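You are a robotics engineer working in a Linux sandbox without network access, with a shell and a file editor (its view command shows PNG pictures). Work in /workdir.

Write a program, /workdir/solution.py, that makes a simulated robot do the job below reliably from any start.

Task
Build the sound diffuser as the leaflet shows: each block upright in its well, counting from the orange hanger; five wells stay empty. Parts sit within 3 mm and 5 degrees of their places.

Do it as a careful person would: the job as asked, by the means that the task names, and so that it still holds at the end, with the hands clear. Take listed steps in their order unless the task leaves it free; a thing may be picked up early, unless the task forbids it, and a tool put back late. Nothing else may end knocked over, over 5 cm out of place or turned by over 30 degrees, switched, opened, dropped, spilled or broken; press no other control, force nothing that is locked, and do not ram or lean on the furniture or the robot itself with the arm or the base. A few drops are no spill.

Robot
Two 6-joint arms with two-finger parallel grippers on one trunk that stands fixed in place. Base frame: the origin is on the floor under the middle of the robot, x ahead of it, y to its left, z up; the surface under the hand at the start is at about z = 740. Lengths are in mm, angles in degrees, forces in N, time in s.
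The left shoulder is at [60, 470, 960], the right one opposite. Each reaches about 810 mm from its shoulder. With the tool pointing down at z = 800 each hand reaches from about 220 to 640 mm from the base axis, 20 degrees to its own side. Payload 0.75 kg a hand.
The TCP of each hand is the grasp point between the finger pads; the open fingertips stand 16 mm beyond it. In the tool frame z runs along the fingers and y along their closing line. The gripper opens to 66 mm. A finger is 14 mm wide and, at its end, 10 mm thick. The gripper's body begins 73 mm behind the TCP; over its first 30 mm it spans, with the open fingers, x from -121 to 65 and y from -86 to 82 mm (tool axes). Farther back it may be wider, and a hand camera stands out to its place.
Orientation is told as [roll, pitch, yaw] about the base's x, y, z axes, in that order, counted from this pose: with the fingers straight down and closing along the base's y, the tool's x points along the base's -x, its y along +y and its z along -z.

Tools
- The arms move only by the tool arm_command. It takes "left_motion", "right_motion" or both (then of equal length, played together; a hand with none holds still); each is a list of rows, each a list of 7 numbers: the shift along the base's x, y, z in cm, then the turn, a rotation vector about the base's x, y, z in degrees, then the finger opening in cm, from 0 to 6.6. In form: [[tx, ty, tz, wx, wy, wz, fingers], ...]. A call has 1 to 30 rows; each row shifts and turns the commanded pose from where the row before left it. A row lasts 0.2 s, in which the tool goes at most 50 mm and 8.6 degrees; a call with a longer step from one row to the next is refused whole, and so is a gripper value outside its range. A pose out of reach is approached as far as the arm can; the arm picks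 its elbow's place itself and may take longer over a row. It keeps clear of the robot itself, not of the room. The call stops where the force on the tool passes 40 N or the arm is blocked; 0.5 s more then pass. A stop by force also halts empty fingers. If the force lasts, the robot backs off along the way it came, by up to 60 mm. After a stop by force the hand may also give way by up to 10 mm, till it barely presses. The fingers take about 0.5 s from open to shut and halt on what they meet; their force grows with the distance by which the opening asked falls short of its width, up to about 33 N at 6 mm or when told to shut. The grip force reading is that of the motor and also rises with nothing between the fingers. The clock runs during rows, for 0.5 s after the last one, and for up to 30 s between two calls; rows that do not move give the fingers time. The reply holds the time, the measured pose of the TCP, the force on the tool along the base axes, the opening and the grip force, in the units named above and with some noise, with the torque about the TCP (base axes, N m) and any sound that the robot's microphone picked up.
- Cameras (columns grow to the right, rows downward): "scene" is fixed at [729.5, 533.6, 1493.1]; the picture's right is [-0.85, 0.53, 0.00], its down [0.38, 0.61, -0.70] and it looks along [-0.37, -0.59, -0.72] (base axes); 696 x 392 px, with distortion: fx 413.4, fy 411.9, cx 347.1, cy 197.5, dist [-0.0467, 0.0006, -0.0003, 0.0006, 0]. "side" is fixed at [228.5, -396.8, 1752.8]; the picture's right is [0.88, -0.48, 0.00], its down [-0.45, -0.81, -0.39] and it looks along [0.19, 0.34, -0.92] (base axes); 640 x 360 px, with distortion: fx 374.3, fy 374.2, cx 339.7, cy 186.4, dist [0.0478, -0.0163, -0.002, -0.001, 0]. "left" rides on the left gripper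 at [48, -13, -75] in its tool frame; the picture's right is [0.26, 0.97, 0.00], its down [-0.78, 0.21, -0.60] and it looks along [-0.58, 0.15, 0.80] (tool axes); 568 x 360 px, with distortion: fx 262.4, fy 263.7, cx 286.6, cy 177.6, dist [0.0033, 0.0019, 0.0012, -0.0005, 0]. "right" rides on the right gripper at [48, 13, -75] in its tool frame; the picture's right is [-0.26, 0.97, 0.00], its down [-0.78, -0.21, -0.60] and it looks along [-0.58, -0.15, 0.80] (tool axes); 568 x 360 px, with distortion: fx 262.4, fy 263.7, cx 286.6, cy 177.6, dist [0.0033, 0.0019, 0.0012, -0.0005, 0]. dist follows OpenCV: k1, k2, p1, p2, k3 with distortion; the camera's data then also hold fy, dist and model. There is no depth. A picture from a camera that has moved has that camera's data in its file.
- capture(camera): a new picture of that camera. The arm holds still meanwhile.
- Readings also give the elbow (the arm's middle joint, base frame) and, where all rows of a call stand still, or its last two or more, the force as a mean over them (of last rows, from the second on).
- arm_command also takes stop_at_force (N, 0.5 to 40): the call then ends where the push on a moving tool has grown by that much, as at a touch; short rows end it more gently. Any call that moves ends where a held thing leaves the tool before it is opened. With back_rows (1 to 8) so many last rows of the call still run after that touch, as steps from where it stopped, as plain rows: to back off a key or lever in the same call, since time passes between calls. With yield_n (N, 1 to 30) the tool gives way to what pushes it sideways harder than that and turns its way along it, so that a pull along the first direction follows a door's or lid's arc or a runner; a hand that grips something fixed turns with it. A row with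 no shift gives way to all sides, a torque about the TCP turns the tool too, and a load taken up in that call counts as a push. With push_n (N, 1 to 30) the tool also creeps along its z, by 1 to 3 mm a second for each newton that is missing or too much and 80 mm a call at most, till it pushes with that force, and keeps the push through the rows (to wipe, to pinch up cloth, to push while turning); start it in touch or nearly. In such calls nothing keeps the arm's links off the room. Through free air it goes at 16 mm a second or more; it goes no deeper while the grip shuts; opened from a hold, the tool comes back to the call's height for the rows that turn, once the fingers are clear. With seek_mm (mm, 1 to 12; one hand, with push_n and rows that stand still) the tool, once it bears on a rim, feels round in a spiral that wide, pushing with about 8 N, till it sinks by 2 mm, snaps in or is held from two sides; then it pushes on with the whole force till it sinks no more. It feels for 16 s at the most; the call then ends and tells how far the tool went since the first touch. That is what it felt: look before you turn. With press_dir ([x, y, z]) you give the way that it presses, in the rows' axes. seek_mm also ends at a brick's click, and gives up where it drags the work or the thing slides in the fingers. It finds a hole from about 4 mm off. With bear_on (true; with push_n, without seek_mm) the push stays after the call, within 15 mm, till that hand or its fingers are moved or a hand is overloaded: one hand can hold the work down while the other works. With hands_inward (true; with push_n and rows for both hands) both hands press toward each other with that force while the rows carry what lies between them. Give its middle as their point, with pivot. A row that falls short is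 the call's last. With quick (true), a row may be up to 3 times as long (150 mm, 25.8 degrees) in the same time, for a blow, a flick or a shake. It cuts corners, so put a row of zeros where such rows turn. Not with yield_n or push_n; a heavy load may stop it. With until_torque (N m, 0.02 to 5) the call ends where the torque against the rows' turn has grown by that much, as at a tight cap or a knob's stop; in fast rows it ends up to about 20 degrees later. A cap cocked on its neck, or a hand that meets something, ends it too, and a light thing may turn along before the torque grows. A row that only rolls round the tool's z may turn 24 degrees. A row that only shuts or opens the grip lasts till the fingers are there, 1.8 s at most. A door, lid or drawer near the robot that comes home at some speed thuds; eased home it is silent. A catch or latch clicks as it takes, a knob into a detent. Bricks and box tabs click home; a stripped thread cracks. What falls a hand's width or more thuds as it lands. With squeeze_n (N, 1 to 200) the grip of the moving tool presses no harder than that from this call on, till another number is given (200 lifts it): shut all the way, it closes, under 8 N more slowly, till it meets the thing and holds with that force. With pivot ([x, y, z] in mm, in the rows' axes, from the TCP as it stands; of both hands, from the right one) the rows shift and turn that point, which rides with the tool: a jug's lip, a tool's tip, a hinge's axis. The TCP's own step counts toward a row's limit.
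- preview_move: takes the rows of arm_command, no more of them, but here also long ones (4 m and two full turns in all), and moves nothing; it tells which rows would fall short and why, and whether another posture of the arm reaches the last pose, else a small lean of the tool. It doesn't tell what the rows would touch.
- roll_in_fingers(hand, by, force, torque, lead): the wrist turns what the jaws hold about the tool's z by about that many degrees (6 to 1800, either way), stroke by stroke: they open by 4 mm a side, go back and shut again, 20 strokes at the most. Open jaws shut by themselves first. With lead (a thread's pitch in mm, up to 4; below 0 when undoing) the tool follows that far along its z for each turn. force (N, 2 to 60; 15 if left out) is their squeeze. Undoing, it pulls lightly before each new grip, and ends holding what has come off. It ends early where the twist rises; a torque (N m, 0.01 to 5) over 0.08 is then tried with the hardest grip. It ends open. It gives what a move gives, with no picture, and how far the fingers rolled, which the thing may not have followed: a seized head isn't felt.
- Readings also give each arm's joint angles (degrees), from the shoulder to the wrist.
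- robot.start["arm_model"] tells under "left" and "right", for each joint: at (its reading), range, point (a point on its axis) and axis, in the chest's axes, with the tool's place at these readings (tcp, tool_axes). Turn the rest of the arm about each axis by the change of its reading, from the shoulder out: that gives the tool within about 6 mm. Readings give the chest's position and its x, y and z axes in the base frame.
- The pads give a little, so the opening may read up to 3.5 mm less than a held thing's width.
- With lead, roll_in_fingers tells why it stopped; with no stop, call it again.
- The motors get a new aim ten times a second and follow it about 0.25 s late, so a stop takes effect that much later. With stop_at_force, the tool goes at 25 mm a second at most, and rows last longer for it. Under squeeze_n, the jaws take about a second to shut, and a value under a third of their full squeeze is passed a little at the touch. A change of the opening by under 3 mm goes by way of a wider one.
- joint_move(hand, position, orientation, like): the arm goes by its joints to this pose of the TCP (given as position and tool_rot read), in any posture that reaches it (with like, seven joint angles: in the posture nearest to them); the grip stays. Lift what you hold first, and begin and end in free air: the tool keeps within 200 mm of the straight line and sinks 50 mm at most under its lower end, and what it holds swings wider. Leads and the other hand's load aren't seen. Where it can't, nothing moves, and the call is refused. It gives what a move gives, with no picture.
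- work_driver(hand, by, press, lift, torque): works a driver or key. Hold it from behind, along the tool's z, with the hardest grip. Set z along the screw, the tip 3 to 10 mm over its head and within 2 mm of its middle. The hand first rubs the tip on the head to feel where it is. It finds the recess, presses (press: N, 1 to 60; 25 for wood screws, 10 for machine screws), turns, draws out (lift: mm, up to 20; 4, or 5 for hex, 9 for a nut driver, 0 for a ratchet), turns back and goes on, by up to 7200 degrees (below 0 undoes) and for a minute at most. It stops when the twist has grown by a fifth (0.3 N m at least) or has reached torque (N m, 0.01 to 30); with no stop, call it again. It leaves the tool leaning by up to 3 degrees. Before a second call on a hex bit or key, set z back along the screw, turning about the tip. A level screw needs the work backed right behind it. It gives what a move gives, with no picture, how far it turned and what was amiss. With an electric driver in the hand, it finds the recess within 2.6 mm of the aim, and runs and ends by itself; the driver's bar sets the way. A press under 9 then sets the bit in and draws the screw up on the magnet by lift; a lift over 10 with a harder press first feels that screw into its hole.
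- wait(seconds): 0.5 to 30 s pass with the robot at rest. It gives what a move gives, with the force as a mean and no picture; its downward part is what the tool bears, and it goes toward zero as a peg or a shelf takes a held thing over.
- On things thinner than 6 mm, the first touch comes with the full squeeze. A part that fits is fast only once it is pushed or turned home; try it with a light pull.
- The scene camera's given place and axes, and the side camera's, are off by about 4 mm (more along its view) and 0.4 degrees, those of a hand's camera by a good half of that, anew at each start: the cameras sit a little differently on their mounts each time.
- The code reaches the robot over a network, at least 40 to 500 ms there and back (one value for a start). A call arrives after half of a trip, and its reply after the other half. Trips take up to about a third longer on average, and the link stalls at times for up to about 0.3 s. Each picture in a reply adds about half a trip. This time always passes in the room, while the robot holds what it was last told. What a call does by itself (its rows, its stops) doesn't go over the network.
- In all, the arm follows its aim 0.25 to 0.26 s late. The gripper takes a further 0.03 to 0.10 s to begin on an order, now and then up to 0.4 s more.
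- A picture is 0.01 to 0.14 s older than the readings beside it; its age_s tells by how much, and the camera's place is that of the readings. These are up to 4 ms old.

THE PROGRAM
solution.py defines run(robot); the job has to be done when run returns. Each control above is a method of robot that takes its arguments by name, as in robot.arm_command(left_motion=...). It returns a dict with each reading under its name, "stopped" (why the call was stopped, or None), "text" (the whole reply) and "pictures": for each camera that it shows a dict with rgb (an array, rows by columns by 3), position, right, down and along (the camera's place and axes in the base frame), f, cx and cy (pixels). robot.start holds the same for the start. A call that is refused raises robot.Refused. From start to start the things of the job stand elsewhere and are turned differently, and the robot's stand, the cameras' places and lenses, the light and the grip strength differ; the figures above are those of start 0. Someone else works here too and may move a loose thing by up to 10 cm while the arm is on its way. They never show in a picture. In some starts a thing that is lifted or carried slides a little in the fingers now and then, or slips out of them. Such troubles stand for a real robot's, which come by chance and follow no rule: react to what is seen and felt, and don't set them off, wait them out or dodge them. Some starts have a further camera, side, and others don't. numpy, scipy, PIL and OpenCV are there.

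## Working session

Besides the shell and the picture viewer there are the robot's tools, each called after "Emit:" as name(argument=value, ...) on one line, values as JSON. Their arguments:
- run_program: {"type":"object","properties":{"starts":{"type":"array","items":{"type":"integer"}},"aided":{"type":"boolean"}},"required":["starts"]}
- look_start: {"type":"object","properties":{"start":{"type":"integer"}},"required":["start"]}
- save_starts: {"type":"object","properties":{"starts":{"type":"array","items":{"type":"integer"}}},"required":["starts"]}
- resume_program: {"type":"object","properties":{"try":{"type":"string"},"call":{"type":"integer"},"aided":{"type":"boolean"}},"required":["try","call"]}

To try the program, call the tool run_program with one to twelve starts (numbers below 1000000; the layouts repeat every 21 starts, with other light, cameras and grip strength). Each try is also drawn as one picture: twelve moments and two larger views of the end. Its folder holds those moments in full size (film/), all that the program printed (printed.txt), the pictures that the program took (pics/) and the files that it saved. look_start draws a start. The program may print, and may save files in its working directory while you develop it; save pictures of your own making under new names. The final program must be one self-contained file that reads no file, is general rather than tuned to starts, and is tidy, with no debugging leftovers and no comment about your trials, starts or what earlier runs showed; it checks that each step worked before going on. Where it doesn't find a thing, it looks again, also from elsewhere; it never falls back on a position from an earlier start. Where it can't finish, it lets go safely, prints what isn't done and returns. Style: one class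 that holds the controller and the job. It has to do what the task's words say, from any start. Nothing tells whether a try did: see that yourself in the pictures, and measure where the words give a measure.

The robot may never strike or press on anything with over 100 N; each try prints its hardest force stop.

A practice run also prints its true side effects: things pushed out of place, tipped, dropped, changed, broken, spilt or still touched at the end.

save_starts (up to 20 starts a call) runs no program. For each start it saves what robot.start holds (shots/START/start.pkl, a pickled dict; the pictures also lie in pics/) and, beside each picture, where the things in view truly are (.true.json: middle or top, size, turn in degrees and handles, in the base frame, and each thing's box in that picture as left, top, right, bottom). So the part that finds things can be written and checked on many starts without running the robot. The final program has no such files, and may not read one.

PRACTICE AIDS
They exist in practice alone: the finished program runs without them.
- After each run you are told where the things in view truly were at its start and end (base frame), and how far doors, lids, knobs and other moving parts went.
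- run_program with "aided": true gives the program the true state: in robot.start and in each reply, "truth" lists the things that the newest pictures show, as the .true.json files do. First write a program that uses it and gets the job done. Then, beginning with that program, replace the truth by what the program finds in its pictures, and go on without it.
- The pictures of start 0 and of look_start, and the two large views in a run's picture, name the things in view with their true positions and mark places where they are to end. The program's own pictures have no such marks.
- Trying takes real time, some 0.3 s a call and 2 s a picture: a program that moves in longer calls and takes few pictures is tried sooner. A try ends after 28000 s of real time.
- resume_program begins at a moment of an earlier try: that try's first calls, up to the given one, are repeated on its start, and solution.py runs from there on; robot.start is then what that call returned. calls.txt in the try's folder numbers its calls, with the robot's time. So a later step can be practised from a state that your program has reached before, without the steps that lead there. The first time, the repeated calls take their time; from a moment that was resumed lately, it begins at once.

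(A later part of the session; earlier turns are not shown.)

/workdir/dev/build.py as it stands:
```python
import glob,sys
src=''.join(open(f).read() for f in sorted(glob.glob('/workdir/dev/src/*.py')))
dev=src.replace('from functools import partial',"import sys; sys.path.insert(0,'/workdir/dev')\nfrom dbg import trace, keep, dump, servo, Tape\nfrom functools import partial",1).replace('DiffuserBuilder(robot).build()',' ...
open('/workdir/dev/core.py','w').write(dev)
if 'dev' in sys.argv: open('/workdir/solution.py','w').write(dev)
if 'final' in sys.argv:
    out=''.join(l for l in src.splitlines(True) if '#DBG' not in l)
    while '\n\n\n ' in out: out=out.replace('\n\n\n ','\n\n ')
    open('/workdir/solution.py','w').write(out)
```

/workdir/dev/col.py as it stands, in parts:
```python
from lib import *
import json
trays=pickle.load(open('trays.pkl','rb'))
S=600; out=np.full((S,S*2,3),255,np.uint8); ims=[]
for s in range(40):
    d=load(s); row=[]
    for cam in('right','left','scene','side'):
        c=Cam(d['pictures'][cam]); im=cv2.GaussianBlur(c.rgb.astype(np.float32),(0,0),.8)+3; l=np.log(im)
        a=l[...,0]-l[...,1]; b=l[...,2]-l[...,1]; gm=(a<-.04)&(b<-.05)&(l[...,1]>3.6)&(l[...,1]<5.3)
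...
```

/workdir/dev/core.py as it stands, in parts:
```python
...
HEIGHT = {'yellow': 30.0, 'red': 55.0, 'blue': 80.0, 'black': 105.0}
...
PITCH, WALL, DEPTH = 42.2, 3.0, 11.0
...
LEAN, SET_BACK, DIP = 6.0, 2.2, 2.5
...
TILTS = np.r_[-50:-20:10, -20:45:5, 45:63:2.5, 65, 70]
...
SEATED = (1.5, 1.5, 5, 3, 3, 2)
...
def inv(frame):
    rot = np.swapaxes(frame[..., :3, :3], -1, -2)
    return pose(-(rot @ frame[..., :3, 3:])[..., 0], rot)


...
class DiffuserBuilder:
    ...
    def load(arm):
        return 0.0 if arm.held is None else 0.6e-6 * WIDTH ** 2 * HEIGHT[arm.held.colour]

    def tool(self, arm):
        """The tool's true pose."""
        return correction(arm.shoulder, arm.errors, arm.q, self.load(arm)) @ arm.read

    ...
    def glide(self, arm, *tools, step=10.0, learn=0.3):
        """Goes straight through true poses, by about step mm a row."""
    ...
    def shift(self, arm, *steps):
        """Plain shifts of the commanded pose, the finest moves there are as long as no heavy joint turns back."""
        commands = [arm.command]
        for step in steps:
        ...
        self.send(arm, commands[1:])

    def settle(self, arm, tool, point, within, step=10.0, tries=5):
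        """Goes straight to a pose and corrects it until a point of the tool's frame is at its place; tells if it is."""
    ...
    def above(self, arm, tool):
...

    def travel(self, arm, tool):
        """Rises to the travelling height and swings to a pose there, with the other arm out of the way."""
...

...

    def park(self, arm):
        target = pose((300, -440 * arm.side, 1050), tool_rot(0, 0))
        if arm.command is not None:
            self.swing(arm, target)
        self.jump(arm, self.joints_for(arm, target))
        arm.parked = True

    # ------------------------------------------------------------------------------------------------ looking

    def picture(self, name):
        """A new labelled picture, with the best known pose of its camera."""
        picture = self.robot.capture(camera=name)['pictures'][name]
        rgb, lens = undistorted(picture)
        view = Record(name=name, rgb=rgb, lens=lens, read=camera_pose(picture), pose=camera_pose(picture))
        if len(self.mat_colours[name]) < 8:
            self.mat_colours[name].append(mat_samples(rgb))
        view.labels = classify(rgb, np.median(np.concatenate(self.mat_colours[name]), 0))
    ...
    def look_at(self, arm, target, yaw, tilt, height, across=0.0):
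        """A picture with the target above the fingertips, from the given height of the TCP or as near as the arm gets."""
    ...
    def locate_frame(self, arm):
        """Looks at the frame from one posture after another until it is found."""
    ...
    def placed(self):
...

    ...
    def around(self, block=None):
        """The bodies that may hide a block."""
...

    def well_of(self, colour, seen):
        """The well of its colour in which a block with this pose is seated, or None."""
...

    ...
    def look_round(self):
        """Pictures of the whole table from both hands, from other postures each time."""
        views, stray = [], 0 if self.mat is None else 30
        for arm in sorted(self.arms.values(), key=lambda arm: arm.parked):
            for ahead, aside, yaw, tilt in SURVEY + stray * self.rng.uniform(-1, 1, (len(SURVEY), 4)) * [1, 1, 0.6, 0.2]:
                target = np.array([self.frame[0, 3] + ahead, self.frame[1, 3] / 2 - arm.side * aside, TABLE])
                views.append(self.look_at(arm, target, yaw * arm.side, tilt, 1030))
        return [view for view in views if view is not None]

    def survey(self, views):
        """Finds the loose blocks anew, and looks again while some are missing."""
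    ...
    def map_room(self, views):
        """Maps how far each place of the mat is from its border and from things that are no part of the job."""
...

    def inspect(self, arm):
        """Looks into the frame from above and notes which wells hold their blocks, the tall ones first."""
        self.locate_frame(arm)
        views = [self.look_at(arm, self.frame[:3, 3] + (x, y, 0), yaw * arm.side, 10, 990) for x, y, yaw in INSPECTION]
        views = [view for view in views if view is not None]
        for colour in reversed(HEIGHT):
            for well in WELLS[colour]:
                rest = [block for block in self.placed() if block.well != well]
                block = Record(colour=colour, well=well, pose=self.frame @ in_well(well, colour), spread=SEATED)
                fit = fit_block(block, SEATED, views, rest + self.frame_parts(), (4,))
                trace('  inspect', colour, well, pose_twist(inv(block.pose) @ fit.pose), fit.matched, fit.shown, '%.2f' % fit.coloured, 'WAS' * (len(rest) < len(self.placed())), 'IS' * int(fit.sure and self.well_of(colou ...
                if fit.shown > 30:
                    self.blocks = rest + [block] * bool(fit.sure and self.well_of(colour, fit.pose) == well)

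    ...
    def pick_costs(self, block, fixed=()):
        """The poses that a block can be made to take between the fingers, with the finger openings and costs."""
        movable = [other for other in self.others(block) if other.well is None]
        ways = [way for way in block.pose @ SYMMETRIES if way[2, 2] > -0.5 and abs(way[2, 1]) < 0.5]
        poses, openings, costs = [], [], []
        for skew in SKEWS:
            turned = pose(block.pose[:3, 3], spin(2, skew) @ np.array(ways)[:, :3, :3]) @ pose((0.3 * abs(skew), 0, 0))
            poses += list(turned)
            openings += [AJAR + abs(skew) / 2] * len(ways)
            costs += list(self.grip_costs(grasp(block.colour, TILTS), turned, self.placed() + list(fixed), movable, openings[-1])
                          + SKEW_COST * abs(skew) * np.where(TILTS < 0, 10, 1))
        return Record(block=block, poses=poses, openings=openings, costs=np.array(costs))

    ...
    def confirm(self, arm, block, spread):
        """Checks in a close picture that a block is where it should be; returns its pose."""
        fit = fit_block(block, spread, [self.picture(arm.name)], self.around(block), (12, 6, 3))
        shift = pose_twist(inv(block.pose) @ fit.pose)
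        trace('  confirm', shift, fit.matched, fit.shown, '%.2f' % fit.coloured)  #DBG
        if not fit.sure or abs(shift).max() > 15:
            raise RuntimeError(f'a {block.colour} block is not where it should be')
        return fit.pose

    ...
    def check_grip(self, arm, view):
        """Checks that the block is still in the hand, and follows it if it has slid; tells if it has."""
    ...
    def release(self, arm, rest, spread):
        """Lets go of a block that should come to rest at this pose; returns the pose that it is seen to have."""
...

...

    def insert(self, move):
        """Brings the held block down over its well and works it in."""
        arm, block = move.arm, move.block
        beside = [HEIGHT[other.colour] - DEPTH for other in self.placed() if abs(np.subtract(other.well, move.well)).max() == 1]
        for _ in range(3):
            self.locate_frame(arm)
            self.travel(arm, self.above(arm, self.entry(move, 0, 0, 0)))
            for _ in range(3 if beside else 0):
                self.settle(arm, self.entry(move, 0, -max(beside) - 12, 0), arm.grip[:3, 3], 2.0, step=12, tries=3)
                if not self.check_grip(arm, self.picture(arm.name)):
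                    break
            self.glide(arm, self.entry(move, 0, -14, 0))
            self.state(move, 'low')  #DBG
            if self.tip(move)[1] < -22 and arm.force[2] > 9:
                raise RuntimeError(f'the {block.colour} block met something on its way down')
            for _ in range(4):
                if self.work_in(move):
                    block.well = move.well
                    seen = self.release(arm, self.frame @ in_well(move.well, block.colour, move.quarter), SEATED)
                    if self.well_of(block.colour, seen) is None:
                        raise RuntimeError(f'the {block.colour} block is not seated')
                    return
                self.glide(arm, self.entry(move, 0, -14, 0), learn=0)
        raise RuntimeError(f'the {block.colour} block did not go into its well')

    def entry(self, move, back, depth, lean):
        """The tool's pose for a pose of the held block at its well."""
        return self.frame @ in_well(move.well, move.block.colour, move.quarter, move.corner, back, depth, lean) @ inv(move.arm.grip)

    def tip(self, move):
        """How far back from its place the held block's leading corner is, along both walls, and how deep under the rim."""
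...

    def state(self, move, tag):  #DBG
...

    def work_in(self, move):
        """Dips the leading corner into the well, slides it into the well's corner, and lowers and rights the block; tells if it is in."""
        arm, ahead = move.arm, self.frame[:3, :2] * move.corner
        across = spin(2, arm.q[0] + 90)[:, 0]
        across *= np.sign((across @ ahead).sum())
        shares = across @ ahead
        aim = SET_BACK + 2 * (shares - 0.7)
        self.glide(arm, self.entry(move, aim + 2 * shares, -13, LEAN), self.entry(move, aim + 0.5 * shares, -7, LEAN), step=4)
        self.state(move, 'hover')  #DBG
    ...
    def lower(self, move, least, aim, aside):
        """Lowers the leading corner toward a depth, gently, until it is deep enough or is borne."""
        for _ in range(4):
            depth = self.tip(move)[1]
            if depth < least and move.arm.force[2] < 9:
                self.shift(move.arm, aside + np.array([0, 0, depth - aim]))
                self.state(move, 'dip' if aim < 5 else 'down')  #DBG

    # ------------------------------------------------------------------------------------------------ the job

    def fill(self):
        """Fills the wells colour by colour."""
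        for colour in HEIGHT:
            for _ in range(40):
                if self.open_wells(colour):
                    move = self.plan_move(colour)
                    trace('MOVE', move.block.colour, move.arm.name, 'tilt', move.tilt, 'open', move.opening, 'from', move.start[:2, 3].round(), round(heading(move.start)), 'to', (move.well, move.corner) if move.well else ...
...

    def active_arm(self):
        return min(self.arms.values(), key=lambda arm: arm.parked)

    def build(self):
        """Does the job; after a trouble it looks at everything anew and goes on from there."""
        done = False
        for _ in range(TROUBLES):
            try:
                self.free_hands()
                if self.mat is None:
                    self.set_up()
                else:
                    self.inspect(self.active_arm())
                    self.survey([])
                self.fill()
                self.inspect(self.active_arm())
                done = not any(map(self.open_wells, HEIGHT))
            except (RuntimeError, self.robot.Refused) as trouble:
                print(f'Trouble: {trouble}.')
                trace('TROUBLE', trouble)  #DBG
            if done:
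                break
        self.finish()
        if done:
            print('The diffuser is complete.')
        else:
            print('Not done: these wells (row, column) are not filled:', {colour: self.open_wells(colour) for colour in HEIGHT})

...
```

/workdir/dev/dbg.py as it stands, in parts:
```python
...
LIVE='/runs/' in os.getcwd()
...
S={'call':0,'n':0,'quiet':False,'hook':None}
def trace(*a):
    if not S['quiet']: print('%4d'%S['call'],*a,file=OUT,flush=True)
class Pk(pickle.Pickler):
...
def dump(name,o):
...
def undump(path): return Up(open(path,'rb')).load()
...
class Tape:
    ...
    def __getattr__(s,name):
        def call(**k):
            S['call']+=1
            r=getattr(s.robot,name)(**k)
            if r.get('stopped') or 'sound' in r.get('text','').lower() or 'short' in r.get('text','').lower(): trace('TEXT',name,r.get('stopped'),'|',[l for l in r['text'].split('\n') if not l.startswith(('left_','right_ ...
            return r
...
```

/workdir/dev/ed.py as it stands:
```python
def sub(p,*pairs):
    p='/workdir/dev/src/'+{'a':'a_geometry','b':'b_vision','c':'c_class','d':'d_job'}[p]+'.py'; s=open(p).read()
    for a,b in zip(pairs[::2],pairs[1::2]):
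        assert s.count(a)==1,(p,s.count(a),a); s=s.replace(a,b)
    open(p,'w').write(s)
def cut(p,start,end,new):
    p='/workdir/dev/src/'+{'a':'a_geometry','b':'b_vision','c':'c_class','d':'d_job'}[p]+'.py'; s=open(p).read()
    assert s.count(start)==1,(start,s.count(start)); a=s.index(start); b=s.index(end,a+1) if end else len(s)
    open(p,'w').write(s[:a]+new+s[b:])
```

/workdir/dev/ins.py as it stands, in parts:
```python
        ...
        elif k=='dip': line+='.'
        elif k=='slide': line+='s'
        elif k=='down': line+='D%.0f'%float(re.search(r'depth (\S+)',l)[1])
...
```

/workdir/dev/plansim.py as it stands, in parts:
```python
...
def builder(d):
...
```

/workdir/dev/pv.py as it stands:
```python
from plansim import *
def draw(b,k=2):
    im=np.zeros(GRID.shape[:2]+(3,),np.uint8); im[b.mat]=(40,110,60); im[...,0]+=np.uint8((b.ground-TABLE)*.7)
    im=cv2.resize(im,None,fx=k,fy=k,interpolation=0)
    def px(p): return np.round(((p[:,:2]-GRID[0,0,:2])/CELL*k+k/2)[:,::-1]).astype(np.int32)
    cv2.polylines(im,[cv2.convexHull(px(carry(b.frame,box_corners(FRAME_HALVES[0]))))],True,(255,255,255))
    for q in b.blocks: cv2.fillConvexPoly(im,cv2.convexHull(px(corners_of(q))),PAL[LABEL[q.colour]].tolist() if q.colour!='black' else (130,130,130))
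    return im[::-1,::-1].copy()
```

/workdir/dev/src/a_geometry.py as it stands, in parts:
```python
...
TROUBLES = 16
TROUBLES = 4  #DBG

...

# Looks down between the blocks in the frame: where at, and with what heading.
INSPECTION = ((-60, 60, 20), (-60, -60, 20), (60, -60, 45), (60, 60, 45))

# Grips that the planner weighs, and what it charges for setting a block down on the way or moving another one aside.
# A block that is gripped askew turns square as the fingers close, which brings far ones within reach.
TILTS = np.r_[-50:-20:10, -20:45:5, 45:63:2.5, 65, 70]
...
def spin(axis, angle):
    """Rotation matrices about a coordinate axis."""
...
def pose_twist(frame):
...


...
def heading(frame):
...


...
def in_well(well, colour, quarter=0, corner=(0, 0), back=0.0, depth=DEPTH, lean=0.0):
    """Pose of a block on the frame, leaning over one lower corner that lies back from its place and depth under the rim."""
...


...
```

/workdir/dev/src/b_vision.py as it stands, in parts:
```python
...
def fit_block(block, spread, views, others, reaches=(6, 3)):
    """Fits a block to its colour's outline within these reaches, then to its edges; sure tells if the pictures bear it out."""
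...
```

```bash
cd /workdir/dev && rm -rf src_ctx5 && cp -r src src_ctx5 && cat > e1.py <<'E'
from ed import *
sub('a',"""# Looks down between the blocks in the frame: where at, and with what heading.
INSPECTION = ((-60, 60, 20), (-60, -60, 20), (60, -60, 45), (60, 60, 45))""",
"""# Looks down between the blocks in the frame: ahead of its middle, toward the arm's own side, heading and tilt.
INSPECTION = ((0, 0, 45, 0), (0, 0, 100, -10), (-42, -42, 150, -15), (42, 42, 150, -15))""",
"""# A block that is gripped askew turns square as the fingers close, which brings far ones within reach.""",
"""# A block that well tilted fingers grip askew turns square as they close, which brings far ones within reach.""")
sub('c',"""        views = [self.look_at(arm, self.frame[:3, 3] + (x, y, 0), yaw * arm.side, 10, 990) for x, y, yaw in INSPECTION]
""","""        views = [self.look_at(arm, self.frame[:3, 3] + (ahead, -arm.side * aside, 0), yaw * arm.side, tilt, 970)
                 for arm in self.arms_in_turn() for ahead, aside, yaw, tilt in INSPECTION]
""","""    def inspect(self, arm):""","""    def inspect(self):""",
"""        self.locate_frame(arm)
        views = [self.look_at(arm, self.frame[:3, 3] + (ahead""","""        self.locate_frame(self.arms_in_turn()[0])
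        views = [self.look_at(arm, self.frame[:3, 3] + (ahead""",
"""        for arm in sorted(self.arms.values(), key=lambda arm: arm.parked):
""","""        for arm in self.arms_in_turn():
""",
"""    # ------------------------------------------------------------------------------------------------ looking
""","""    def arms_in_turn(self):
        \"\"\"Both arms, first the one that is at work.\"\"\"
        return sorted(self.arms.values(), key=lambda arm: arm.parked)

    # ------------------------------------------------------------------------------------------------ looking
""",
"""        views = [view for view in views if view is not None]
        for colour in reversed(HEIGHT):""","""        views = [view for view in views if view is not None]
        dump('inspect', (self, views))  #DBG
        for colour in reversed(HEIGHT):""")
sub('d',"""    def active_arm(self):
        return min(self.arms.values(), key=lambda arm: arm.parked)

""","",
"""                    self.inspect(self.active_arm())
                    self.survey([])
                self.fill()
                self.inspect(self.active_arm())
""","""                    self.inspect()
                    self.survey([])
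                self.fill()
                self.inspect()
""",
"""SKEW_COST * abs(skew) * np.where(TILTS < 0, 10, 1))""","""SKEW_COST * abs(skew) * np.where(TILTS < 45, 10, 1))""")
cut('d',"    def insert(self, move):","    def entry(self",'''    def insert(self, move):
        """Brings the held block down over its well, works it in and lets go; tries again from above where it hangs."""
        arm, block = move.arm, move.block
        beside = max((HEIGHT[other.colour] - DEPTH for other in self.placed() if abs(np.subtract(other.well, move.well)).max() == 1),
                     default=10)
        for attempt in range(10):
            if attempt % 2 == 0:
                self.locate_frame(arm)
                self.travel(arm, self.above(arm, self.entry(move, 0, 0, 0)))
            for _ in range(4):
                self.settle(arm, self.entry(move, 0, -beside - 12, 0), arm.grip[:3, 3], 2.0, step=12, tries=3)
                if not self.check_grip(arm, self.picture(arm.name)):
                    break
            if self.descend(move, beside) and self.dip(move) and self.work_in(move):
                block.well = move.well
                seen = self.release(arm, self.frame @ in_well(move.well, block.colour, move.quarter), SEATED)
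                if self.well_of(block.colour, seen) is None:
                    raise RuntimeError(f'the {block.colour} block is not seated')
                return
            self.glide(arm, self.entry(move, 0, min(self.tip(move)[1] - 5, -14), 0), learn=0)
        raise RuntimeError(f'the {block.colour} block did not go into its well')

''')
cut('d',"    def work_in(self, move):","    # ------------------------------------------------------------------------------------------------ the job",'''    def descend(self, move, beside):
        """Takes the held block down between its neighbours, which stand that high; tells if it met nothing."""
        for height in (beside - 14, 14) if beside > 40 else (14,):
            self.glide(move.arm, self.entry(move, 0, -height, 0), learn=0.15)
            self.state(move, 'low')  #DBG
            if -self.tip(move)[1] > height + 6 and move.arm.force[2] > 7:
                return False
        return True

    def slide_way(self, move):
        """The ways along both walls toward the well's leading corner, and how a turn of the waist divides between them."""
        ahead = self.frame[:3, :2] * move.corner
        return ahead, abs(spin(2, move.arm.q[0] + 90)[:, 0] @ ahead)

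    def dip(self, move):
        """Leans the block and dips its leading corner into the well; tells if it is in."""
        arm, (ahead, shares) = move.arm, self.slide_way(move)
        aim = SET_BACK + 2 * (shares - 0.7)
        self.glide(arm, self.entry(move, aim + 2 * shares, -13, LEAN), self.entry(move, aim + 0.5 * shares, -7, LEAN), step=4)
        self.state(move, 'hover')  #DBG
        for _ in range(6):
            back, depth = self.tip(move)
            if abs(back - aim).max() > 1.0 and depth < -1 and arm.force[2] < 9:
                self.shift(arm, np.clip(ahead @ (back - aim), -2.5, 2.5) + (0, 0, max((depth + 2) / 3, -1.5)))
                self.state(move, 'aim')  #DBG
        turned = pose_twist(self.tool(arm) @ inv(self.entry(move, 0, 0, LEAN)))[3:]
        if abs(self.tip(move)[0] - aim).max() > 1.6 or (abs(turned) > [1.6, 1.6, 0.9]).any():
            return False
        for _ in range(4):
            depth = self.tip(move)[1]
            if depth < DIP - 0.6 and arm.force[2] < 7:
                self.shift(arm, (0, 0, depth - DIP))
                self.state(move, 'dip')  #DBG
        return self.tip(move)[1] > DIP - 1.5

    def work_in(self, move):
        """Slides the dipped corner into the well's corner, then lowers and rights the block; tells if it is in."""
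        arm, (ahead, shares) = move.arm, self.slide_way(move)
        self.shift(arm, ahead @ shares * min(((self.tip(move)[0] + 4) / np.maximum(shares, 0.1)).max(), 10))
        self.state(move, 'slide')  #DBG
        for _ in range(2):
            back = self.tip(move)[0]
            if back.max() > 2:
                self.shift(arm, ahead @ np.clip(back + 1.3, 0, 4))
                self.state(move, 'more')  #DBG
        for _ in range(3):
            back, depth = self.tip(move)
            if depth < DEPTH - 4.2 and arm.force[2] < 7:
                self.shift(arm, ahead @ np.clip(back + 1.3, -1, 2) + (0, 0, max(depth - DEPTH + 2, -5)))
                self.state(move, 'down')  #DBG
        if self.tip(move)[1] < DEPTH - 5:
            return False
        self.glide(arm, self.entry(move, 0, DEPTH - 1, 0.5), learn=0)
        self.state(move, 'upright')  #DBG
        return self.tip(move)[1] > DEPTH - 5.5

''')
sub('d',"""        fit = fit_block(block, spread, [self.picture(arm.name)], self.around(block), (12, 6, 3))
""","""        views = [self.picture(arm.name)]
        fit = max((fit_block(block, spread, views, self.around(block), reaches) for reaches in ((12, 6, 3), ())),
                  key=lambda fit: fit.sure + fit.matched / (fit.shown + 3))
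""")
E
python e1.py && python build.py && cat allplan.py && ls b_*.pkl
```

```text
from pv import *
import dbg; dbg.S['quiet']=True
def get(s):
    g=sorted(glob.glob(f'../runs/*_start{s}/survey_*.pkl'))
    if not os.path.exists(f'b_{s}.pkl'):
        if g:
            run=os.path.dirname(g[-1]); d,V=undump(sorted(glob.glob(run+'/survey_*.pkl'))[0]); b=builder(d)
        elif os.path.exists(f'cal7_{s}.pkl'):
            b,L=pickle.load(open(f'cal7_{s}.pkl','rb')); V=[v for v in L['views'] if v.name in SIDE]; b.mat=None; b.blocks=[]; b.frame[2,3]=RIM; b.map_table(V); b.find_blocks(V)
        else: return
        b.votes=0; b.map_room(V); pickle.dump(b,open(f'b_{s}.pkl','wb'))
    return pickle.load(open(f'b_{s}.pkl','rb'))
if __name__=='__main__':
  for s in map(int,sys.argv[1:]):
    b=get(s)
    if b is None: continue
    print(s,len(b.blocks),simulate(b,len(sys.argv)==2),flush=True)
    if len(b.placed())<20:
        c=next(c for c in HEIGHT if b.open_wells(c)); print('    wells',b.open_wells(c),'stuck',[(k.colour,k.pose[:2,3].round(),round(heading(k.pose))) for k in b.blocks if k.well is None and not np.isfinite(b.pick_costs(k).costs.min())])
b_0.pkl
b_1.pkl
b_10.pkl
b_11.pkl
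b_12.pkl
b_13.pkl
b_14.pkl
b_15.pkl
b_16.pkl
b_17.pkl
b_18.pkl
b_2.pkl
b_20.pkl
b_3.pkl
b_4.pkl
b_5.pkl
b_6.pkl
b_7.pkl
b_8.pkl
b_9.pkl
```

```bash
cd /workdir/dev && python - <<'E'
from ed import *
sub('d',"for height in (beside - 14, 14) if beside > 40 else (14,):","for height in (beside - 20, 14) if beside > 50 else (14,):")
E
python build.py; cat plansim.py | head -40; rm b_20.pkl; ls ../runs/016_start20/survey_*; python - <<'E'
from allplan import *
run='../runs/016_start20'; d,V=undump(sorted(glob.glob(run+'/survey_*.pkl'))[1]); b=builder(d); b.votes=0; b.map_room(V); pickle.dump(b,open('b_20.pkl','wb')); print(len(b.blocks))
E
(python allplan.py 0 1 2 3 4 5 6 7 8 9 > ap1.txt 2>&1 &) ; timeout 560 python allplan.py 20 19 18 17 16 15 14 13 12 11 10 > ap2.txt 2>&1; cat ap1.txt ap2.txt
```

```text
from dv import *
from dbg import undump
import core
def builder(d):
    b=DiffuserBuilder.__new__(DiffuserBuilder); b.__dict__.update(d); return b
def simulate(b,verbose=False):
    t0=time.process_time(); n=0; tilts=[0]; aside=0
    while True:
        colour=next((c for c in HEIGHT if b.open_wells(c)),None)
        if colour is None or n>70: break
        try: m=b.plan_move(colour)
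        except RuntimeError as e: print('   FAIL',e,len(b.placed())); break
        n+=1; tilts.append(m.tilt); aside+=m.block.colour!=colour
        if verbose: print(m.block.colour,m.arm.name,m.tilt,m.start[:2,3].round(),round(heading(m.start)),(m.well,m.corner) if m.well else m.end[:2,3].round(),round(heading(m.end)),'%.1f'%m.cost)
        m.block.pose=m.end; m.block.well=m.well
    return 'moves %d aside %d tilts %d..%d cpu %.0f'%(n,aside,min(tilts),max(tilts),time.process_time()-t0)
if __name__=='__main__':
  for s in map(int,sys.argv[1:]):
    b,L=pickle.load(open(f'cal7_{s}.pkl','rb')); V=[v for v in L['views'] if v.name in SIDE]
    b.mat=None; b.blocks=[]; t0=time.process_time(); import dbg; dbg.S['quiet']=True; b.map_table(V); b.find_blocks(V); print(s,len(b.blocks),time.process_time()-t0)
    print(simulate(b,len(sys.argv)==2))
../runs/016_start20/survey_0092.pkl
../runs/016_start20/survey_0126.pkl
../runs/016_start20/survey_0382.pkl
../runs/016_start20/survey_1135.pkl
../runs/016_start20/survey_1169.pkl
../runs/016_start20/survey_1203.pkl
../runs/016_start20/survey_1251.pkl
../runs/016_start20/survey_1285.pkl
../runs/016_start20/survey_1319.pkl
20
0 20 moves 23 aside 2 tilts 0..52 cpu 47
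1 20 moves 25 aside 2 tilts 0..52 cpu 49
2 20 moves 24 aside 1 tilts -5..52 cpu 59
3 20 moves 24 aside 1 tilts 0..52 cpu 63
4 20 moves 26 aside 2 tilts 0..52 cpu 70
5 20 moves 24 aside 1 tilts 0..52 cpu 41
6 20 moves 26 aside 2 tilts -10..47 cpu 91
7 20 moves 22 aside 2 tilts -30..47 cpu 53
8 20 moves 23 aside 2 tilts 0..45 cpu 54
20 20 moves 30 aside 6 tilts 0..52 cpu 141
19 20 moves 24 aside 1 tilts 0..52 cpu 53
18 20 moves 23 aside 1 tilts 0..45 cpu 40
17 20 moves 24 aside 2 tilts 0..55 cpu 60
16 20 moves 26 aside 1 tilts 0..60 cpu 65
15 20 moves 23 aside 0 tilts 0..50 cpu 45
14 20 moves 24 aside 1 tilts 0..55 cpu 61
13 20 moves 25 aside 1 tilts 0..45 cpu 47
```

```bash
cd /workdir/dev && python - <<'E'
s=open('dbg.py').read()
s=s.replace("""def trace(*a):
""","""import json
DROPS=json.load(open('/workdir/dev/drops.json')).get(os.getcwd().split('start')[-1],[]) if LIVE else []
S['move']=0; S['due']=None
def trace(*a):
    if a[0]=='MOVE': S['move']+=1; S['due']=None
    if a[0]=='  gripped': S['due']=dict(map(tuple,DROPS)).get(S['move'])
""")
s=s.replace("""            r=getattr(s.robot,name)(**k)
""","""            if name=='arm_command' and S['due'] is not None:
                S['due']-=1
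                if S['due']==0:
                    S['due']=None; (key,rows),=k.items()
                    r=s.robot.arm_command(**{key:rows[:min(len(rows)//2+1,22)]+[[0]*6+[5.0]]*3+[[0]*6+[2.8]]*4}); r=dict(r); r['stopped']='test drop'
                    trace('TESTDROP',r['text'][-200:].replace('\\n',' | ')); return r
            r=getattr(s.robot,name)(**k)
""")
open('dbg.py','w').write(s)
E
echo '{"21":[[2,2],[8,1],[13,2],[19,2]],"22":[[3,3],[9,3],[15,4]]}' > drops.json
sed -i 's/^TROUBLES = 4  #DBG/TROUBLES = 7  #DBG/' src/a_geometry.py; sleep 60; cat ap1.txt | tail -1; python build.py dev
```

```text
9 20 moves 24 aside 3 tilts -15..55 cpu 60
```

Emit:
run_program(starts=[21,22,30,33])

```text
start 21: the program ran to its end; ended at 2533 s after 1218 calls; force stops 0; side effects: none; picture: runs/017_start21/film.png
truly, at the start (base frame, mm): diffuser block middle [398.0, 86.0, 780.0], turned 3.0 degrees; diffuser block middle [483.0, -323.0, 767.0], turned 89.0 degrees; diffuser block middle [705.0, -368.0, 792.0], turned -60.0 degrees; diffuser block middle [305.0, -101.0, 755.0], turned -154.0 degrees; diffuser block middle [343.0, 207.0, 755.0], turned 22.0 degrees; diffuser block middle [373.0, -420.0, 792.0], turned 69.0 degrees; diffuser block middle [317.0, 69.0, 780.0], turned -147.0 degrees; diffuser block middle [507.0, -397.0, 767.0], turned 130.0 degrees; diffuser block middle [417.0, -270.0, 792.0], turned -167.0 degrees; diffuser block middle [504.0, -246.0, 767.0], turned -69.0 degrees; diffuser block middle [469.0, 140.0, 755.0], turned -113.0 degrees; diffuser block middle [509.0, 239.0, 780.0], turned -49.0 degrees; diffuser block middle [562.0, 177.0, 780.0], turned 178.0 degrees; diffuser block middle [643.0, 201.0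, 755.0], turned 0.0 degrees; diffuser block middle [325.0, -282.0, 767.0], turned -39.0 degrees; diffuser block middle [600.0, -392.0, 792.0], turned -150.0 degrees
truly, at the end (base frame, mm): diffuser block middle [423.0, -37.0, 798.0], turned -90.0 degrees; diffuser block middle [465.0, -37.0, 785.0], turned 90.0 degrees; diffuser block middle [466.0, 5.0, 810.0], turned -91.0 degrees; diffuser block middle [381.0, -36.0, 773.0], turned -1.0 degrees; diffuser block middle [508.0, 6.0, 773.0], turned 89.0 degrees; diffuser block middle [422.0, -163.0, 810.0], turned 89.0 degrees; diffuser block middle [507.0, -80.0, 798.0], turned 179.0 degrees; diffuser block middle [549.0, -80.0, 785.0], turned 89.0 degrees; diffuser block middle [548.0, -122.0, 810.0], turned 179.0 degrees; diffuser block middle [381.0, 6.0, 785.0], turned -1.0 degrees; diffuser block middle [548.0, -164.0, 773.0], turned 89.0 degrees; diffuser block middle [465.0, -163.0, 798.0], turned -91.0 degrees; diffuser block middle [380.0, -121.0, 798.0], turned 90.0 degrees; diffuser block middle [423.0, -78.0, 773.0], turned -91.0 degrees; diffuser block middle [422.0, -120.0, 785.0], turned -1.0 degrees; diffuser block middle [507.0, -37.0, 810.0], turned -91.0 degrees
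Trouble: the right arm fell short: test drop.
Trouble: the yellow block is not seated.
Trouble: the left arm fell short: test drop.
Trouble: the left arm fell short: test drop.
Trouble: the right arm fell short: test drop.
The diffuser is complete.

start 22: the program ran to its end; ended at 2732 s after 1268 calls; force stops 0; side effects: none; picture: runs/017_start22/film.png
truly, at the start (base frame, mm): diffuser block middle [338.0, 325.0, 780.0], turned 42.0 degrees; diffuser block middle [562.0, -198.0, 767.0], turned 90.0 degrees; diffuser block middle [443.0, -170.0, 792.0], turned 62.0 degrees; diffuser block middle [296.0, -38.0, 755.0], turned 8.0 degrees; diffuser block middle [429.0, 266.0, 755.0], turned 141.0 degrees; diffuser block middle [646.0, -226.0, 792.0], turned -37.0 degrees; diffuser block middle [618.0, 302.0, 780.0], turned -142.0 degrees; diffuser block middle [488.0, -281.0, 767.0], turned 21.0 degrees; diffuser block middle [343.0, -281.0, 792.0], turned -35.0 degrees; diffuser block middle [645.0, -366.0, 767.0], turned -128.0 degrees; diffuser block middle [314.0, 123.0, 755.0], turned 13.0 degrees; diffuser block middle [549.0, 290.0, 780.0], turned 164.0 degrees; diffuser block middle [669.0, 143.0, 780.0], turned 175.0 degrees; diffuser block middle [688.0, 224.0, 755.0], turned -96.0 degrees; diffuser block middle [534.0, -130.0, 767.0], turned -127.0 degrees; diffuser block middle [725.0, -294.0, 792.0], turned 68.0 degrees
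truly, at the end (base frame, mm): diffuser block middle [338.0, 325.0, 780.0], turned 42.0 degrees; diffuser block middle [562.0, -198.0, 767.0], turned 90.0 degrees; diffuser block middle [442.0, -172.0, 792.0], turned 57.0 degrees; diffuser block middle [382.0, 63.0, 773.0], turned -90.0 degrees; diffuser block middle [466.0, -21.0, 773.0], turned -1.0 degrees; diffuser block middle [646.0, -226.0, 792.0], turned -37.0 degrees; diffuser block middle [455.0, 315.0, 780.0], turned 155.0 degrees; diffuser block middle [488.0, -281.0, 767.0], turned 21.0 degrees; diffuser block middle [343.0, -281.0, 792.0], turned -35.0 degrees; diffuser block middle [457.0, -63.0, 786.0], turned -180.0 degrees; diffuser block middle [551.0, -63.0, 773.0], turned -90.0 degrees; diffuser block middle [549.0, 290.0, 780.0], turned 164.0 degrees; diffuser block middle [669.0, 143.0, 780.0], turned 175.0 degrees; diffuser block middle [507.0, 106.0, 773.0], turned -90.0 degrees; diffuser block middle [424.0, -21.0, 785.0], turned -90.0 degrees; diffuser block middle [725.0, -294.0, 792.0], turned 68.0 degrees
Trouble: the yellow block did not go into its well.
Trouble: the yellow block did not go into its well.
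Trouble: the right arm fell short: test drop.
Trouble: the left arm fell short: test drop.
Trouble: the right arm fell short: test drop.
Trouble: no arm can move the red block.
Trouble: no arm can move the red block.
Not done: these wells (row, column) are not filled: {'yellow': [], 'red': [(1, 4), (2, 1), (4, 0)], 'blue': [(0, 0), (1, 2), (2, 4), (3, 1), (4, 3)], 'black': [(0, 3), (1, 1), (2, 0), (3, 4), (4, 2)]}

start 30: the program ran to its end; ended at 2798 s after 1010 calls; force stops 0; side effects: none; picture: runs/017_start30/film.png
truly, at the start (base frame, mm): diffuser block middle [316.0, -18.0, 780.0], turned -163.0 degrees; diffuser block middle [322.0, -233.0, 767.0], turned 2.0 degrees; diffuser block middle [358.0, -292.0, 792.0], turned 10.0 degrees; diffuser block middle [339.0, 88.0, 755.0], turned 41.0 degrees; diffuser block middle [333.0, 158.0, 755.0], turned 19.0 degrees; diffuser block middle [555.0, -364.0, 792.0], turned 169.0 degrees; diffuser block middle [365.0, 247.0, 780.0], turned 124.0 degrees; diffuser block middle [405.0, -232.0, 767.0], turned 7.0 degrees; diffuser block middle [668.0, -204.0, 792.0], turned 173.0 degrees; diffuser block middle [529.0, -268.0, 767.0], turned -126.0 degrees; diffuser block middle [583.0, 230.0, 755.0], turned -128.0 degrees; diffuser block middle [436.0, 253.0, 780.0], turned -49.0 degrees; diffuser block middle [584.0, 163.0, 780.0], turned 89.0 degrees; diffuser block middle [316.0, -90.0, 755.0], turned -64.0 degrees; diffuser block middle [592.0, -422.0, 767.0], turned 90.0 degrees; diffuser block middle [520.0, -449.0, 792.0], turned 46.0 degrees
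truly, at the end (base frame, mm): diffuser block middle [316.0, -18.0, 780.0], turned -163.0 degrees; diffuser block middle [322.0, -233.0, 767.0], turned 2.0 degrees; diffuser block middle [358.0, -292.0, 792.0], turned 10.0 degrees; diffuser block middle [339.0, 88.0, 755.0], turned 41.0 degrees; diffuser block middle [333.0, 158.0, 755.0], turned 19.0 degrees; diffuser block middle [555.0, -364.0, 792.0], turned 169.0 degrees; diffuser block middle [365.0, 247.0, 780.0], turned 124.0 degrees; diffuser block middle [405.0, -232.0, 767.0], turned 7.0 degrees; diffuser block middle [668.0, -204.0, 792.0], turned 173.0 degrees; diffuser block middle [529.0, -268.0, 767.0], turned -126.0 degrees; diffuser block middle [411.0, 79.0, 755.0], turned 156.0 degrees; diffuser block middle [436.0, 253.0, 780.0], turned -49.0 degrees; diffuser block middle [584.0, 163.0, 780.0], turned 89.0 degrees; diffuser block middle [594.0, -124.0, 755.0], turned 180.0 degrees; diffuser block middle [592.0, -422.0, 767.0], turned 90.0 degrees; diffuser block middle [520.0, -449.0, 792.0], turned 46.0 degrees
Trouble: something on the table has been moved.
Trouble: something on the table has been moved.
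Trouble: a yellow block is not where it should be.
Trouble: a yellow block is not where it should be.
Trouble: something on the table has been moved.
Trouble: something on the table has been moved.
Trouble: a yellow block is missing.
Not done: these wells (row, column) are not filled: {'yellow': [(0, 4), (1, 0), (2, 3), (3, 2), (4, 1)], 'red': [(0, 2), (1, 4), (2, 1), (3, 3), (4, 0)], 'blue': [(0, 0), (1, 2), (2, 4), (3, 1), (4, 3)], 'black': [(0, 3), (1, 1), (2, 0), (3, 4), (4, 2)]}

start 33: the program ran to its end; ended at 1658 s after 830 calls; force stops 0; side effects: none; picture: runs/017_start33/film.png
truly, at the start (base frame, mm): diffuser block middle [373.0, 204.0, 780.0], turned 172.0 degrees; diffuser block middle [343.0, -196.0, 767.0], turned -46.0 degrees; diffuser block middle [410.0, -236.0, 792.0], turned -98.0 degrees; diffuser block middle [312.0, 125.0, 755.0], turned -27.0 degrees; diffuser block middle [624.0, 173.0, 755.0], turned -16.0 degrees; diffuser block middle [705.0, -216.0, 792.0], turned -155.0 degrees; diffuser block middle [304.0, 38.0, 780.0], turned 152.0 degrees; diffuser block middle [307.0, -72.0, 767.0], turned -88.0 degrees; diffuser block middle [551.0, -349.0, 792.0], turned 105.0 degrees; diffuser block middle [495.0, -262.0, 767.0], turned -70.0 degrees; diffuser block middle [455.0, 207.0, 755.0], turned 59.0 degrees; diffuser block middle [685.0, 89.0, 780.0], turned -160.0 degrees; diffuser block middle [540.0, 201.0, 780.0], turned -157.0 degrees; diffuser block middle [698.0, 242.0, 755.0], turned -25.0 degrees; diffuser block middle [452.0, -132.0, 767.0], turned -101.0 degrees; diffuser block middle [330.0, -316.0, 792.0], turned 172.0 degrees
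truly, at the end (base frame, mm): diffuser block middle [549.0, 104.0, 798.0], turned -180.0 degrees; diffuser block middle [465.0, 62.0, 785.0], turned 90.0 degrees; diffuser block middle [381.0, 19.0, 810.0], turned 0.0 degrees; diffuser block middle [550.0, -65.0, 773.0], turned -90.0 degrees; diffuser block middle [381.0, 60.0, 773.0], turned -89.0 degrees; diffuser block middle [550.0, -22.0, 810.0], turned -180.0 degrees; diffuser block middle [423.0, 60.0, 798.0], turned -180.0 degrees; diffuser block middle [550.0, 19.0, 785.0], turned 1.0 degrees; diffuser block middle [464.0, 104.0, 810.0], turned 90.0 degrees; diffuser block middle [381.0, 103.0, 785.0], turned -179.0 degrees; diffuser block middle [507.0, 103.0, 773.0], turned 90.0 degrees; diffuser block middle [466.0, -65.0, 798.0], turned 90.0 degrees; diffuser block middle [507.0, 19.0, 798.0], turned -90.0 degrees; diffuser block middle [466.0, -23.0, 773.0], turned -91.0 degrees; diffuser block middle [423.0, -24.0, 785.0], turned -90.0 degrees; diffuser block middle [424.0, -65.0, 810.0], turned 91.0 degrees
The diffuser is complete.
```

```bash
cd /workdir/dev; sed -i "s/elif k=='slide': line+='s'/elif k=='slide': line+='s'\n        elif k=='more': line+='m'/" ins.py; python ins.py 017 | cut -c1-250
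```

```text
== 017_start21
 S5555
92 yellow l t35 (1, 0): h.sD5D9 U
120 yellow r t0 (0, 4): !the right arm fell short: test drop@132 S5555
192 yellow l t45 sk table: <3.4>
210 yellow l t5 table:
229 yellow r t0 (0, 4): h..sD6D8 U
257 yellow l t15 (4, 1): <5.4> h..sD7D8 U !the yellow block is not seated@286 S5555
346 yellow r t47 table:
365 yellow l t20 (4, 1): !the left arm fell short: test drop@377 S5555
438 yellow r t50 (4, 1): <2.3> h.sD3D8 U
466 blue l t15 table:
485 yellow l t15 table:
503 yellow r t10 (2, 3): h..smmD6D7D8 U
535 yellow l t25 (3, 2): !the left arm fell short: test drop@548 S5555
609 yellow l t30 (3, 2): <2.2> h.smmD5D6D8 U
639 red r t5 (3, 3): h.sD4D9 U
666 red r t25 (0, 2): h.sD6D8 U
692 red r t15 (2, 1): h h..sD8 U
731 red r t10 (4, 0): h..sD4D11 U
758 black r t10 table: !the right arm fell short: test drop@768 S5555
829 red r t20 (1, 4): h.sD5D8 U
855 blue l t50 (0, 0): <2.1> <2.2> h h.sD2D3D8 U
897 blue r t20 (1, 2): h..sD7 U
923 blue r t30 (3, 1): <2.2> h..sD3D7 U
952 blue l t20 table:
973 blue r t0 (2, 4): h..sD6D8 U
1000 blue l t35 (4, 3): h.sD7 U
1029 black r t35 (1, 1): h.sD4D9 U
1058 black r t0 (3, 4): h.sD6D9 U
1082 black r t35 (2, 0): h h.sD3D4D12 U
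1117 black r t25 (0, 3): h...smmD4D4 <2.9> h..sD6D10 U
1161 black r t45 (4, 2): <2.3> h.sD6D8 U
== 017_start22
 S5555
92 yellow r t20 (0, 4): h..sD4 h...smmD3D3 h..smmD3D4 h h.sD3D3 h...smmD3D4 <2.2> h.sD3D4 h h..smmD3 h.smmD3D3 !the yellow block did not go into its well@237 S5555
306 yellow r t25 (0, 4): h.smmD3 h..smmD3D3 <5.3> h...smmD4 h..smmD4 h.sD3 h..smmD3 <2.2> h...smmD4D4 h..smmD3D4 h...smmD3 h.sD4 !the yellow block did not go into its well@462 S5555
535 yellow r t25 (0, 4): !the right arm fell short: test drop@546 S5555
605 yellow l t5 table:
621 yellow r t30 (0, 4): h..smmD4D4 h...sD4 h.sD4D5 h.sD4 <2.4> h.sD3 h..smmD3 h..sD9 U
724 yellow l t30 (2, 3): h..sD6D8 U
753 blue l t15 table:
770 yellow l t35 (3, 2): <2.1> h..sD5 h..sD7 U
806 blue l t5 table: !the left arm fell short: test drop@818 S5555
877 yellow l t35 (1, 0): h..sD8 U
901 red r t10 table:
920 yellow r t15 (4, 1): <4.7> h..sD3 h..sD4D4 <3.4> h h.smD5D5 <2.8> h....smmD3 h...sD6D9 U
1020 red l t45 (0, 2): h <2.5> h..smD5 h h..sD5D5 <2.4> h h..sD6D7 U
1102 red r t10 (3, 3): h.sD7 U
1128 red r t20 (1, 4): <3.1> !the right arm fell short: test drop@1141 S5555 !no arm can move the red block@1201 S5555 !no arm can move the red block@1260
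== 017_start30
 S1432 S1433 S2533
161 yellow l t20 table:
179 yellow r t35 (4, 1): !something on the table has been moved@184 S2322 S2422 S2423
314 yellow r t25 (4, 1): !something on the table has been moved@318 S1322 S1535 S3535
447 yellow r t25 (4, 1): !a yellow block is not where it should be@453 S2324 S2524 S2544
583 yellow r t20 (4, 1): <3.6> h.sD6D9 U !a yellow block is not where it should be@610 S2323 S2424 S2434
738 yellow r t25 (4, 1): !something on the table has been moved@742 S1414 S2525 S2525
870 yellow r t25 (4, 1): !something on the table has been moved@874 S0422 S0423 S0424 !a yellow block is missing@1002
== 017_start33
 S5555
92 blue r t5 table:
108 yellow r t20 (0, 4): h.sD6D10 U
132 yellow l t35 (2, 3): h.smD7D8 U
161 yellow l t10 (3, 2): h.smD4D5 h..sD5D7 U
199 yellow l t5 (1, 0): h.smD5D6D9 U
228 yellow l t15 (4, 1): <2.5> h.sD5D8 U
253 red l t40 (0, 2): h.sD8 U
278 red r t10 (3, 3): <4.0> h h.sD6D9 U
312 red r t25 (1, 4): h...sD2D4 h... <4.4> h.sD7 U
361 red r t30 (2, 1): h..sD4D5 h..sD5D11 U
402 red r t-30 (4, 0): <3.3> h....smmD2D2D2 h....smmD2D2D9 U
452 blue l t35 (1, 2): h.sD7 U
481 blue l t57 sk table:
500 blue l t25 (0, 0): <4.1> h.sD4 <3.2> h..sD6D11 U
537 blue r t15 (2, 4): h..sD5D8 U
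566 blue r t30 (3, 1): <2.6> h..sD4 h...sD9 U
602 blue l t50 (4, 3): <8.3> <2.1> h..sD5D10 U
631 black r t40 (0, 3): <2.1> h..sD6D11 U
662 black r t5 (3, 4): h....smD7D8 U
694 black r t45 (1, 1): <3.4> h...sD7 U
724 black r t15 (4, 2): <3.0> h...sD7 U
756 black r t5 table:
774 black l t10 (2, 0): h.sD4D11 U
```

```bash
cd /workdir/dev && grep -v "inspect\|found" ../runs/017_start30/out.txt | cut -c1-220 | head -70
```

```text
  28 calibrated left 12 12 [ 0.5 -0.2  0.7 -1.3  0.2  1.8  0.  -0.1 -0.1 -0.1  7.6  3.  -1.5 -0.  -0.1  0.4  2.6 -0.9  0.  -0.1 -0.1]
  54 calibrated right 11 12 [  1.5  -0.1   0.1  -4.6  -0.6  -2.4   0.   -0.1  -0.1  -0.1 -38.1   6.   -5.7  -0.1  -0.3  -1.4   1.7   0.6  -0.1  -0.2  -0.1]
  58 frame [472. -78. 769.] 180.0 [  1. -12.   8.  -9.]
  92 survey [1, 4, 3, 2]
 127 survey [1, 4, 3, 3]
 161 survey [2, 5, 3, 3]
 161 MOVE yellow left tilt 20.0 open 54.0 from [589. 232.] -37 to [416.  84.] -115 cost 2.9
 165   strangers 1 0 605
 167   confirm [-0.2  1.   0.1 -0.  -0.  -1.3] 73 78 1.00
 168    settle [0.4 1.2 0.4] [ 0.2 -0.1  0.4] F [-10.    2.8   2.5]
 170   gripped 36.7 lies [ 0.7  1.2  0.5  0.  -0.2 -0.2] fit [ 0.  -0.7 -0.3 -0.1 -0.4  0.3] 53 60
 173   grip [ 0.5  0.8  0.2  0.  -0.1 -0.2] 50 60 1.00 0 slide 0.9  
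 173   strangers 5 1 341
 174    settle [-0.1  0.3  1.6] [-0.1 -0.2  0.1] F [ 1.6 -1.   2.8]
 175   grip [ 0.2  1.   0.2  0.  -0.1 -0.1] 42 59 1.00 13 slide 1.0  
 176   set down [-0.2 -0.1  0.1  0.2 -0.1  0. ] F [ 0.5 -0.5  5. ]
 179   confirm [ 0.8  1.9  0.1 -0.  -0.   0.9] 70 80 1.00
 179 MOVE yellow right tilt 35.0 open 54.0 from [417.  83.] 66 to ((4, 1), array([ 1, -1])) 0 cost 0.6
 184   strangers 196 5 348
 184 TROUBLE something on the table has been moved
 190   frame [ 0.1 -0.7  0. ] 113 113 [0.1 0.1 0.1] 0 40
 244 survey [2, 3, 2, 2]
 278 survey [2, 4, 2, 2]
 314 survey [2, 4, 2, 3]
 314 MOVE yellow right tilt 25.0 open 54.0 from [346.  90.] 41 to ((4, 1), array([ 1, -1])) 0 cost 0.5
 318   strangers 91 6 493
 318 TROUBLE something on the table has been moved
 324   frame [0.2 0.5 0. ] 113 113 [0.1 0.1 0.1] 0 40
 379 survey [1, 3, 2, 2]
 413 survey [1, 5, 3, 5]
 447 survey [3, 5, 3, 5]
 447 MOVE yellow right tilt 25.0 open 54.0 from [346.  90.] 41 to ((4, 1), array([ 1, -1])) 0 cost 0.6
 451   strangers 70 7 429
 453   confirm [ 5.8 -5.  -0.1  0.  -0.  24. ] 23 98 0.44
 453 TROUBLE a yellow block is not where it should be
 459   frame [-0.  -0.2 -0. ] 116 116 [0.1 0.1 0.1] 0 40
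 513 survey [2, 3, 2, 4]
 547 survey [2, 5, 2, 4]
 583 survey [2, 5, 4, 4]
 583 MOVE yellow right tilt 20.0 open 54.0 from [281. -89.] 116 to ((4, 1), array([ 1, -1])) 0 cost 0.8
 587   strangers 27 37 50
 589   confirm [ 0.  -1.  -0.  -0.   0.  -0.3] 76 79 1.00
 590    settle [-0.8 -1.  -0.7] [-0.2  0.4  0.5] F [0.1 0.6 2.7]
 592   gripped 37.0 lies [ 0.3  1.3 -1.   0.4 -0.2  0.1] fit [ 0.   0.2  0.1 -0.  -0.1 -0. ] 53 56
 596   grip [-0.4 -0.3 -3.4 -0.2  2.3  0.1] 59 60 1.00 0 slide 3.6 SLID 
 596   frame [-0.8 -0.2  0. ] 107 110 [0.1 0.1 0.1] 0 36
 598    settle [-0.1  2.1  4. ] [ 0.5 -0.3  0.4] F [1.8 0.8 2.5]
 599    settle [ 1.1 -0.3  2. ] [ 0.1 -0.2 -0.2] F [-7.3 -5.7  0.7]
 600   grip [ 1.2  0.  -0.6 -0.  -0.9  0.1] 48 60 1.00 13 slide 1.6  
 601    low back [-0.  -0.3] depth -15.7 rot [ 0.  -0.2 -0.3] F [-11.7  -7.3   1.3]
 602    hover back [2.3 2. ] depth -8.6 rot [-5.7 -6.2 -0.1] F [2.8 1.8 2.9]
 603    dip back [2.3 1.5] depth 2.2 rot [-5.6 -6.2 -0.1] F [3.2 1.4 2.7]
 604    slide back [-2.1 -3.6] depth 3.2 rot [-5.6 -6.3 -0.1] F [ 1.5 -1.6  2.6]
 605    down back [-1.6 -3.6] depth 6.2 rot [-5.7 -6.4 -0.1] F [ 1.4 -0.6  3.7]
 606    down back [-1.3 -3.9] depth 9.1 rot [-5.7 -6.6  0.1] F [-1.4 -1.   2.7]
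 607    upright back [-0.3  0.5] depth 10.6 rot [-0.6 -0.6  0.1] F [-15.9  -9.6   0.8]
 610   confirm [ -1.3  -0.5 -14.9   0.2   1.2  -0.1] 36 36 0.00
 610 TROUBLE a yellow block is not where it should be
 616   frame [ 0.7  0.1 -0. ] 116 117 [0.1 0.1 0.1] 0 37
 670 survey [2, 3, 2, 3]
 704 survey [2, 4, 2, 4]
 738 survey [2, 4, 3, 4]
 738 MOVE yellow right tilt 25.0 open 54.0 from [346.  91.] 41 to ((4, 1), array([ 1, -1])) 0 cost 0.5
 742   strangers 99 9 438
 742 TROUBLE something on the table has been moved
 748   frame [0.1 0.1 0. ] 111 111 [0.1 0.1 0.1] 0 40
 802 survey [1, 4, 1, 4]
 836 survey [2, 5, 2, 5]
 870 survey [2, 5, 2, 5]
 870 MOVE yellow right tilt 25.0 open 54.0 from [346.  90.] 41 to ((4, 1), array([ 1, -1])) 0 cost 0.5
```

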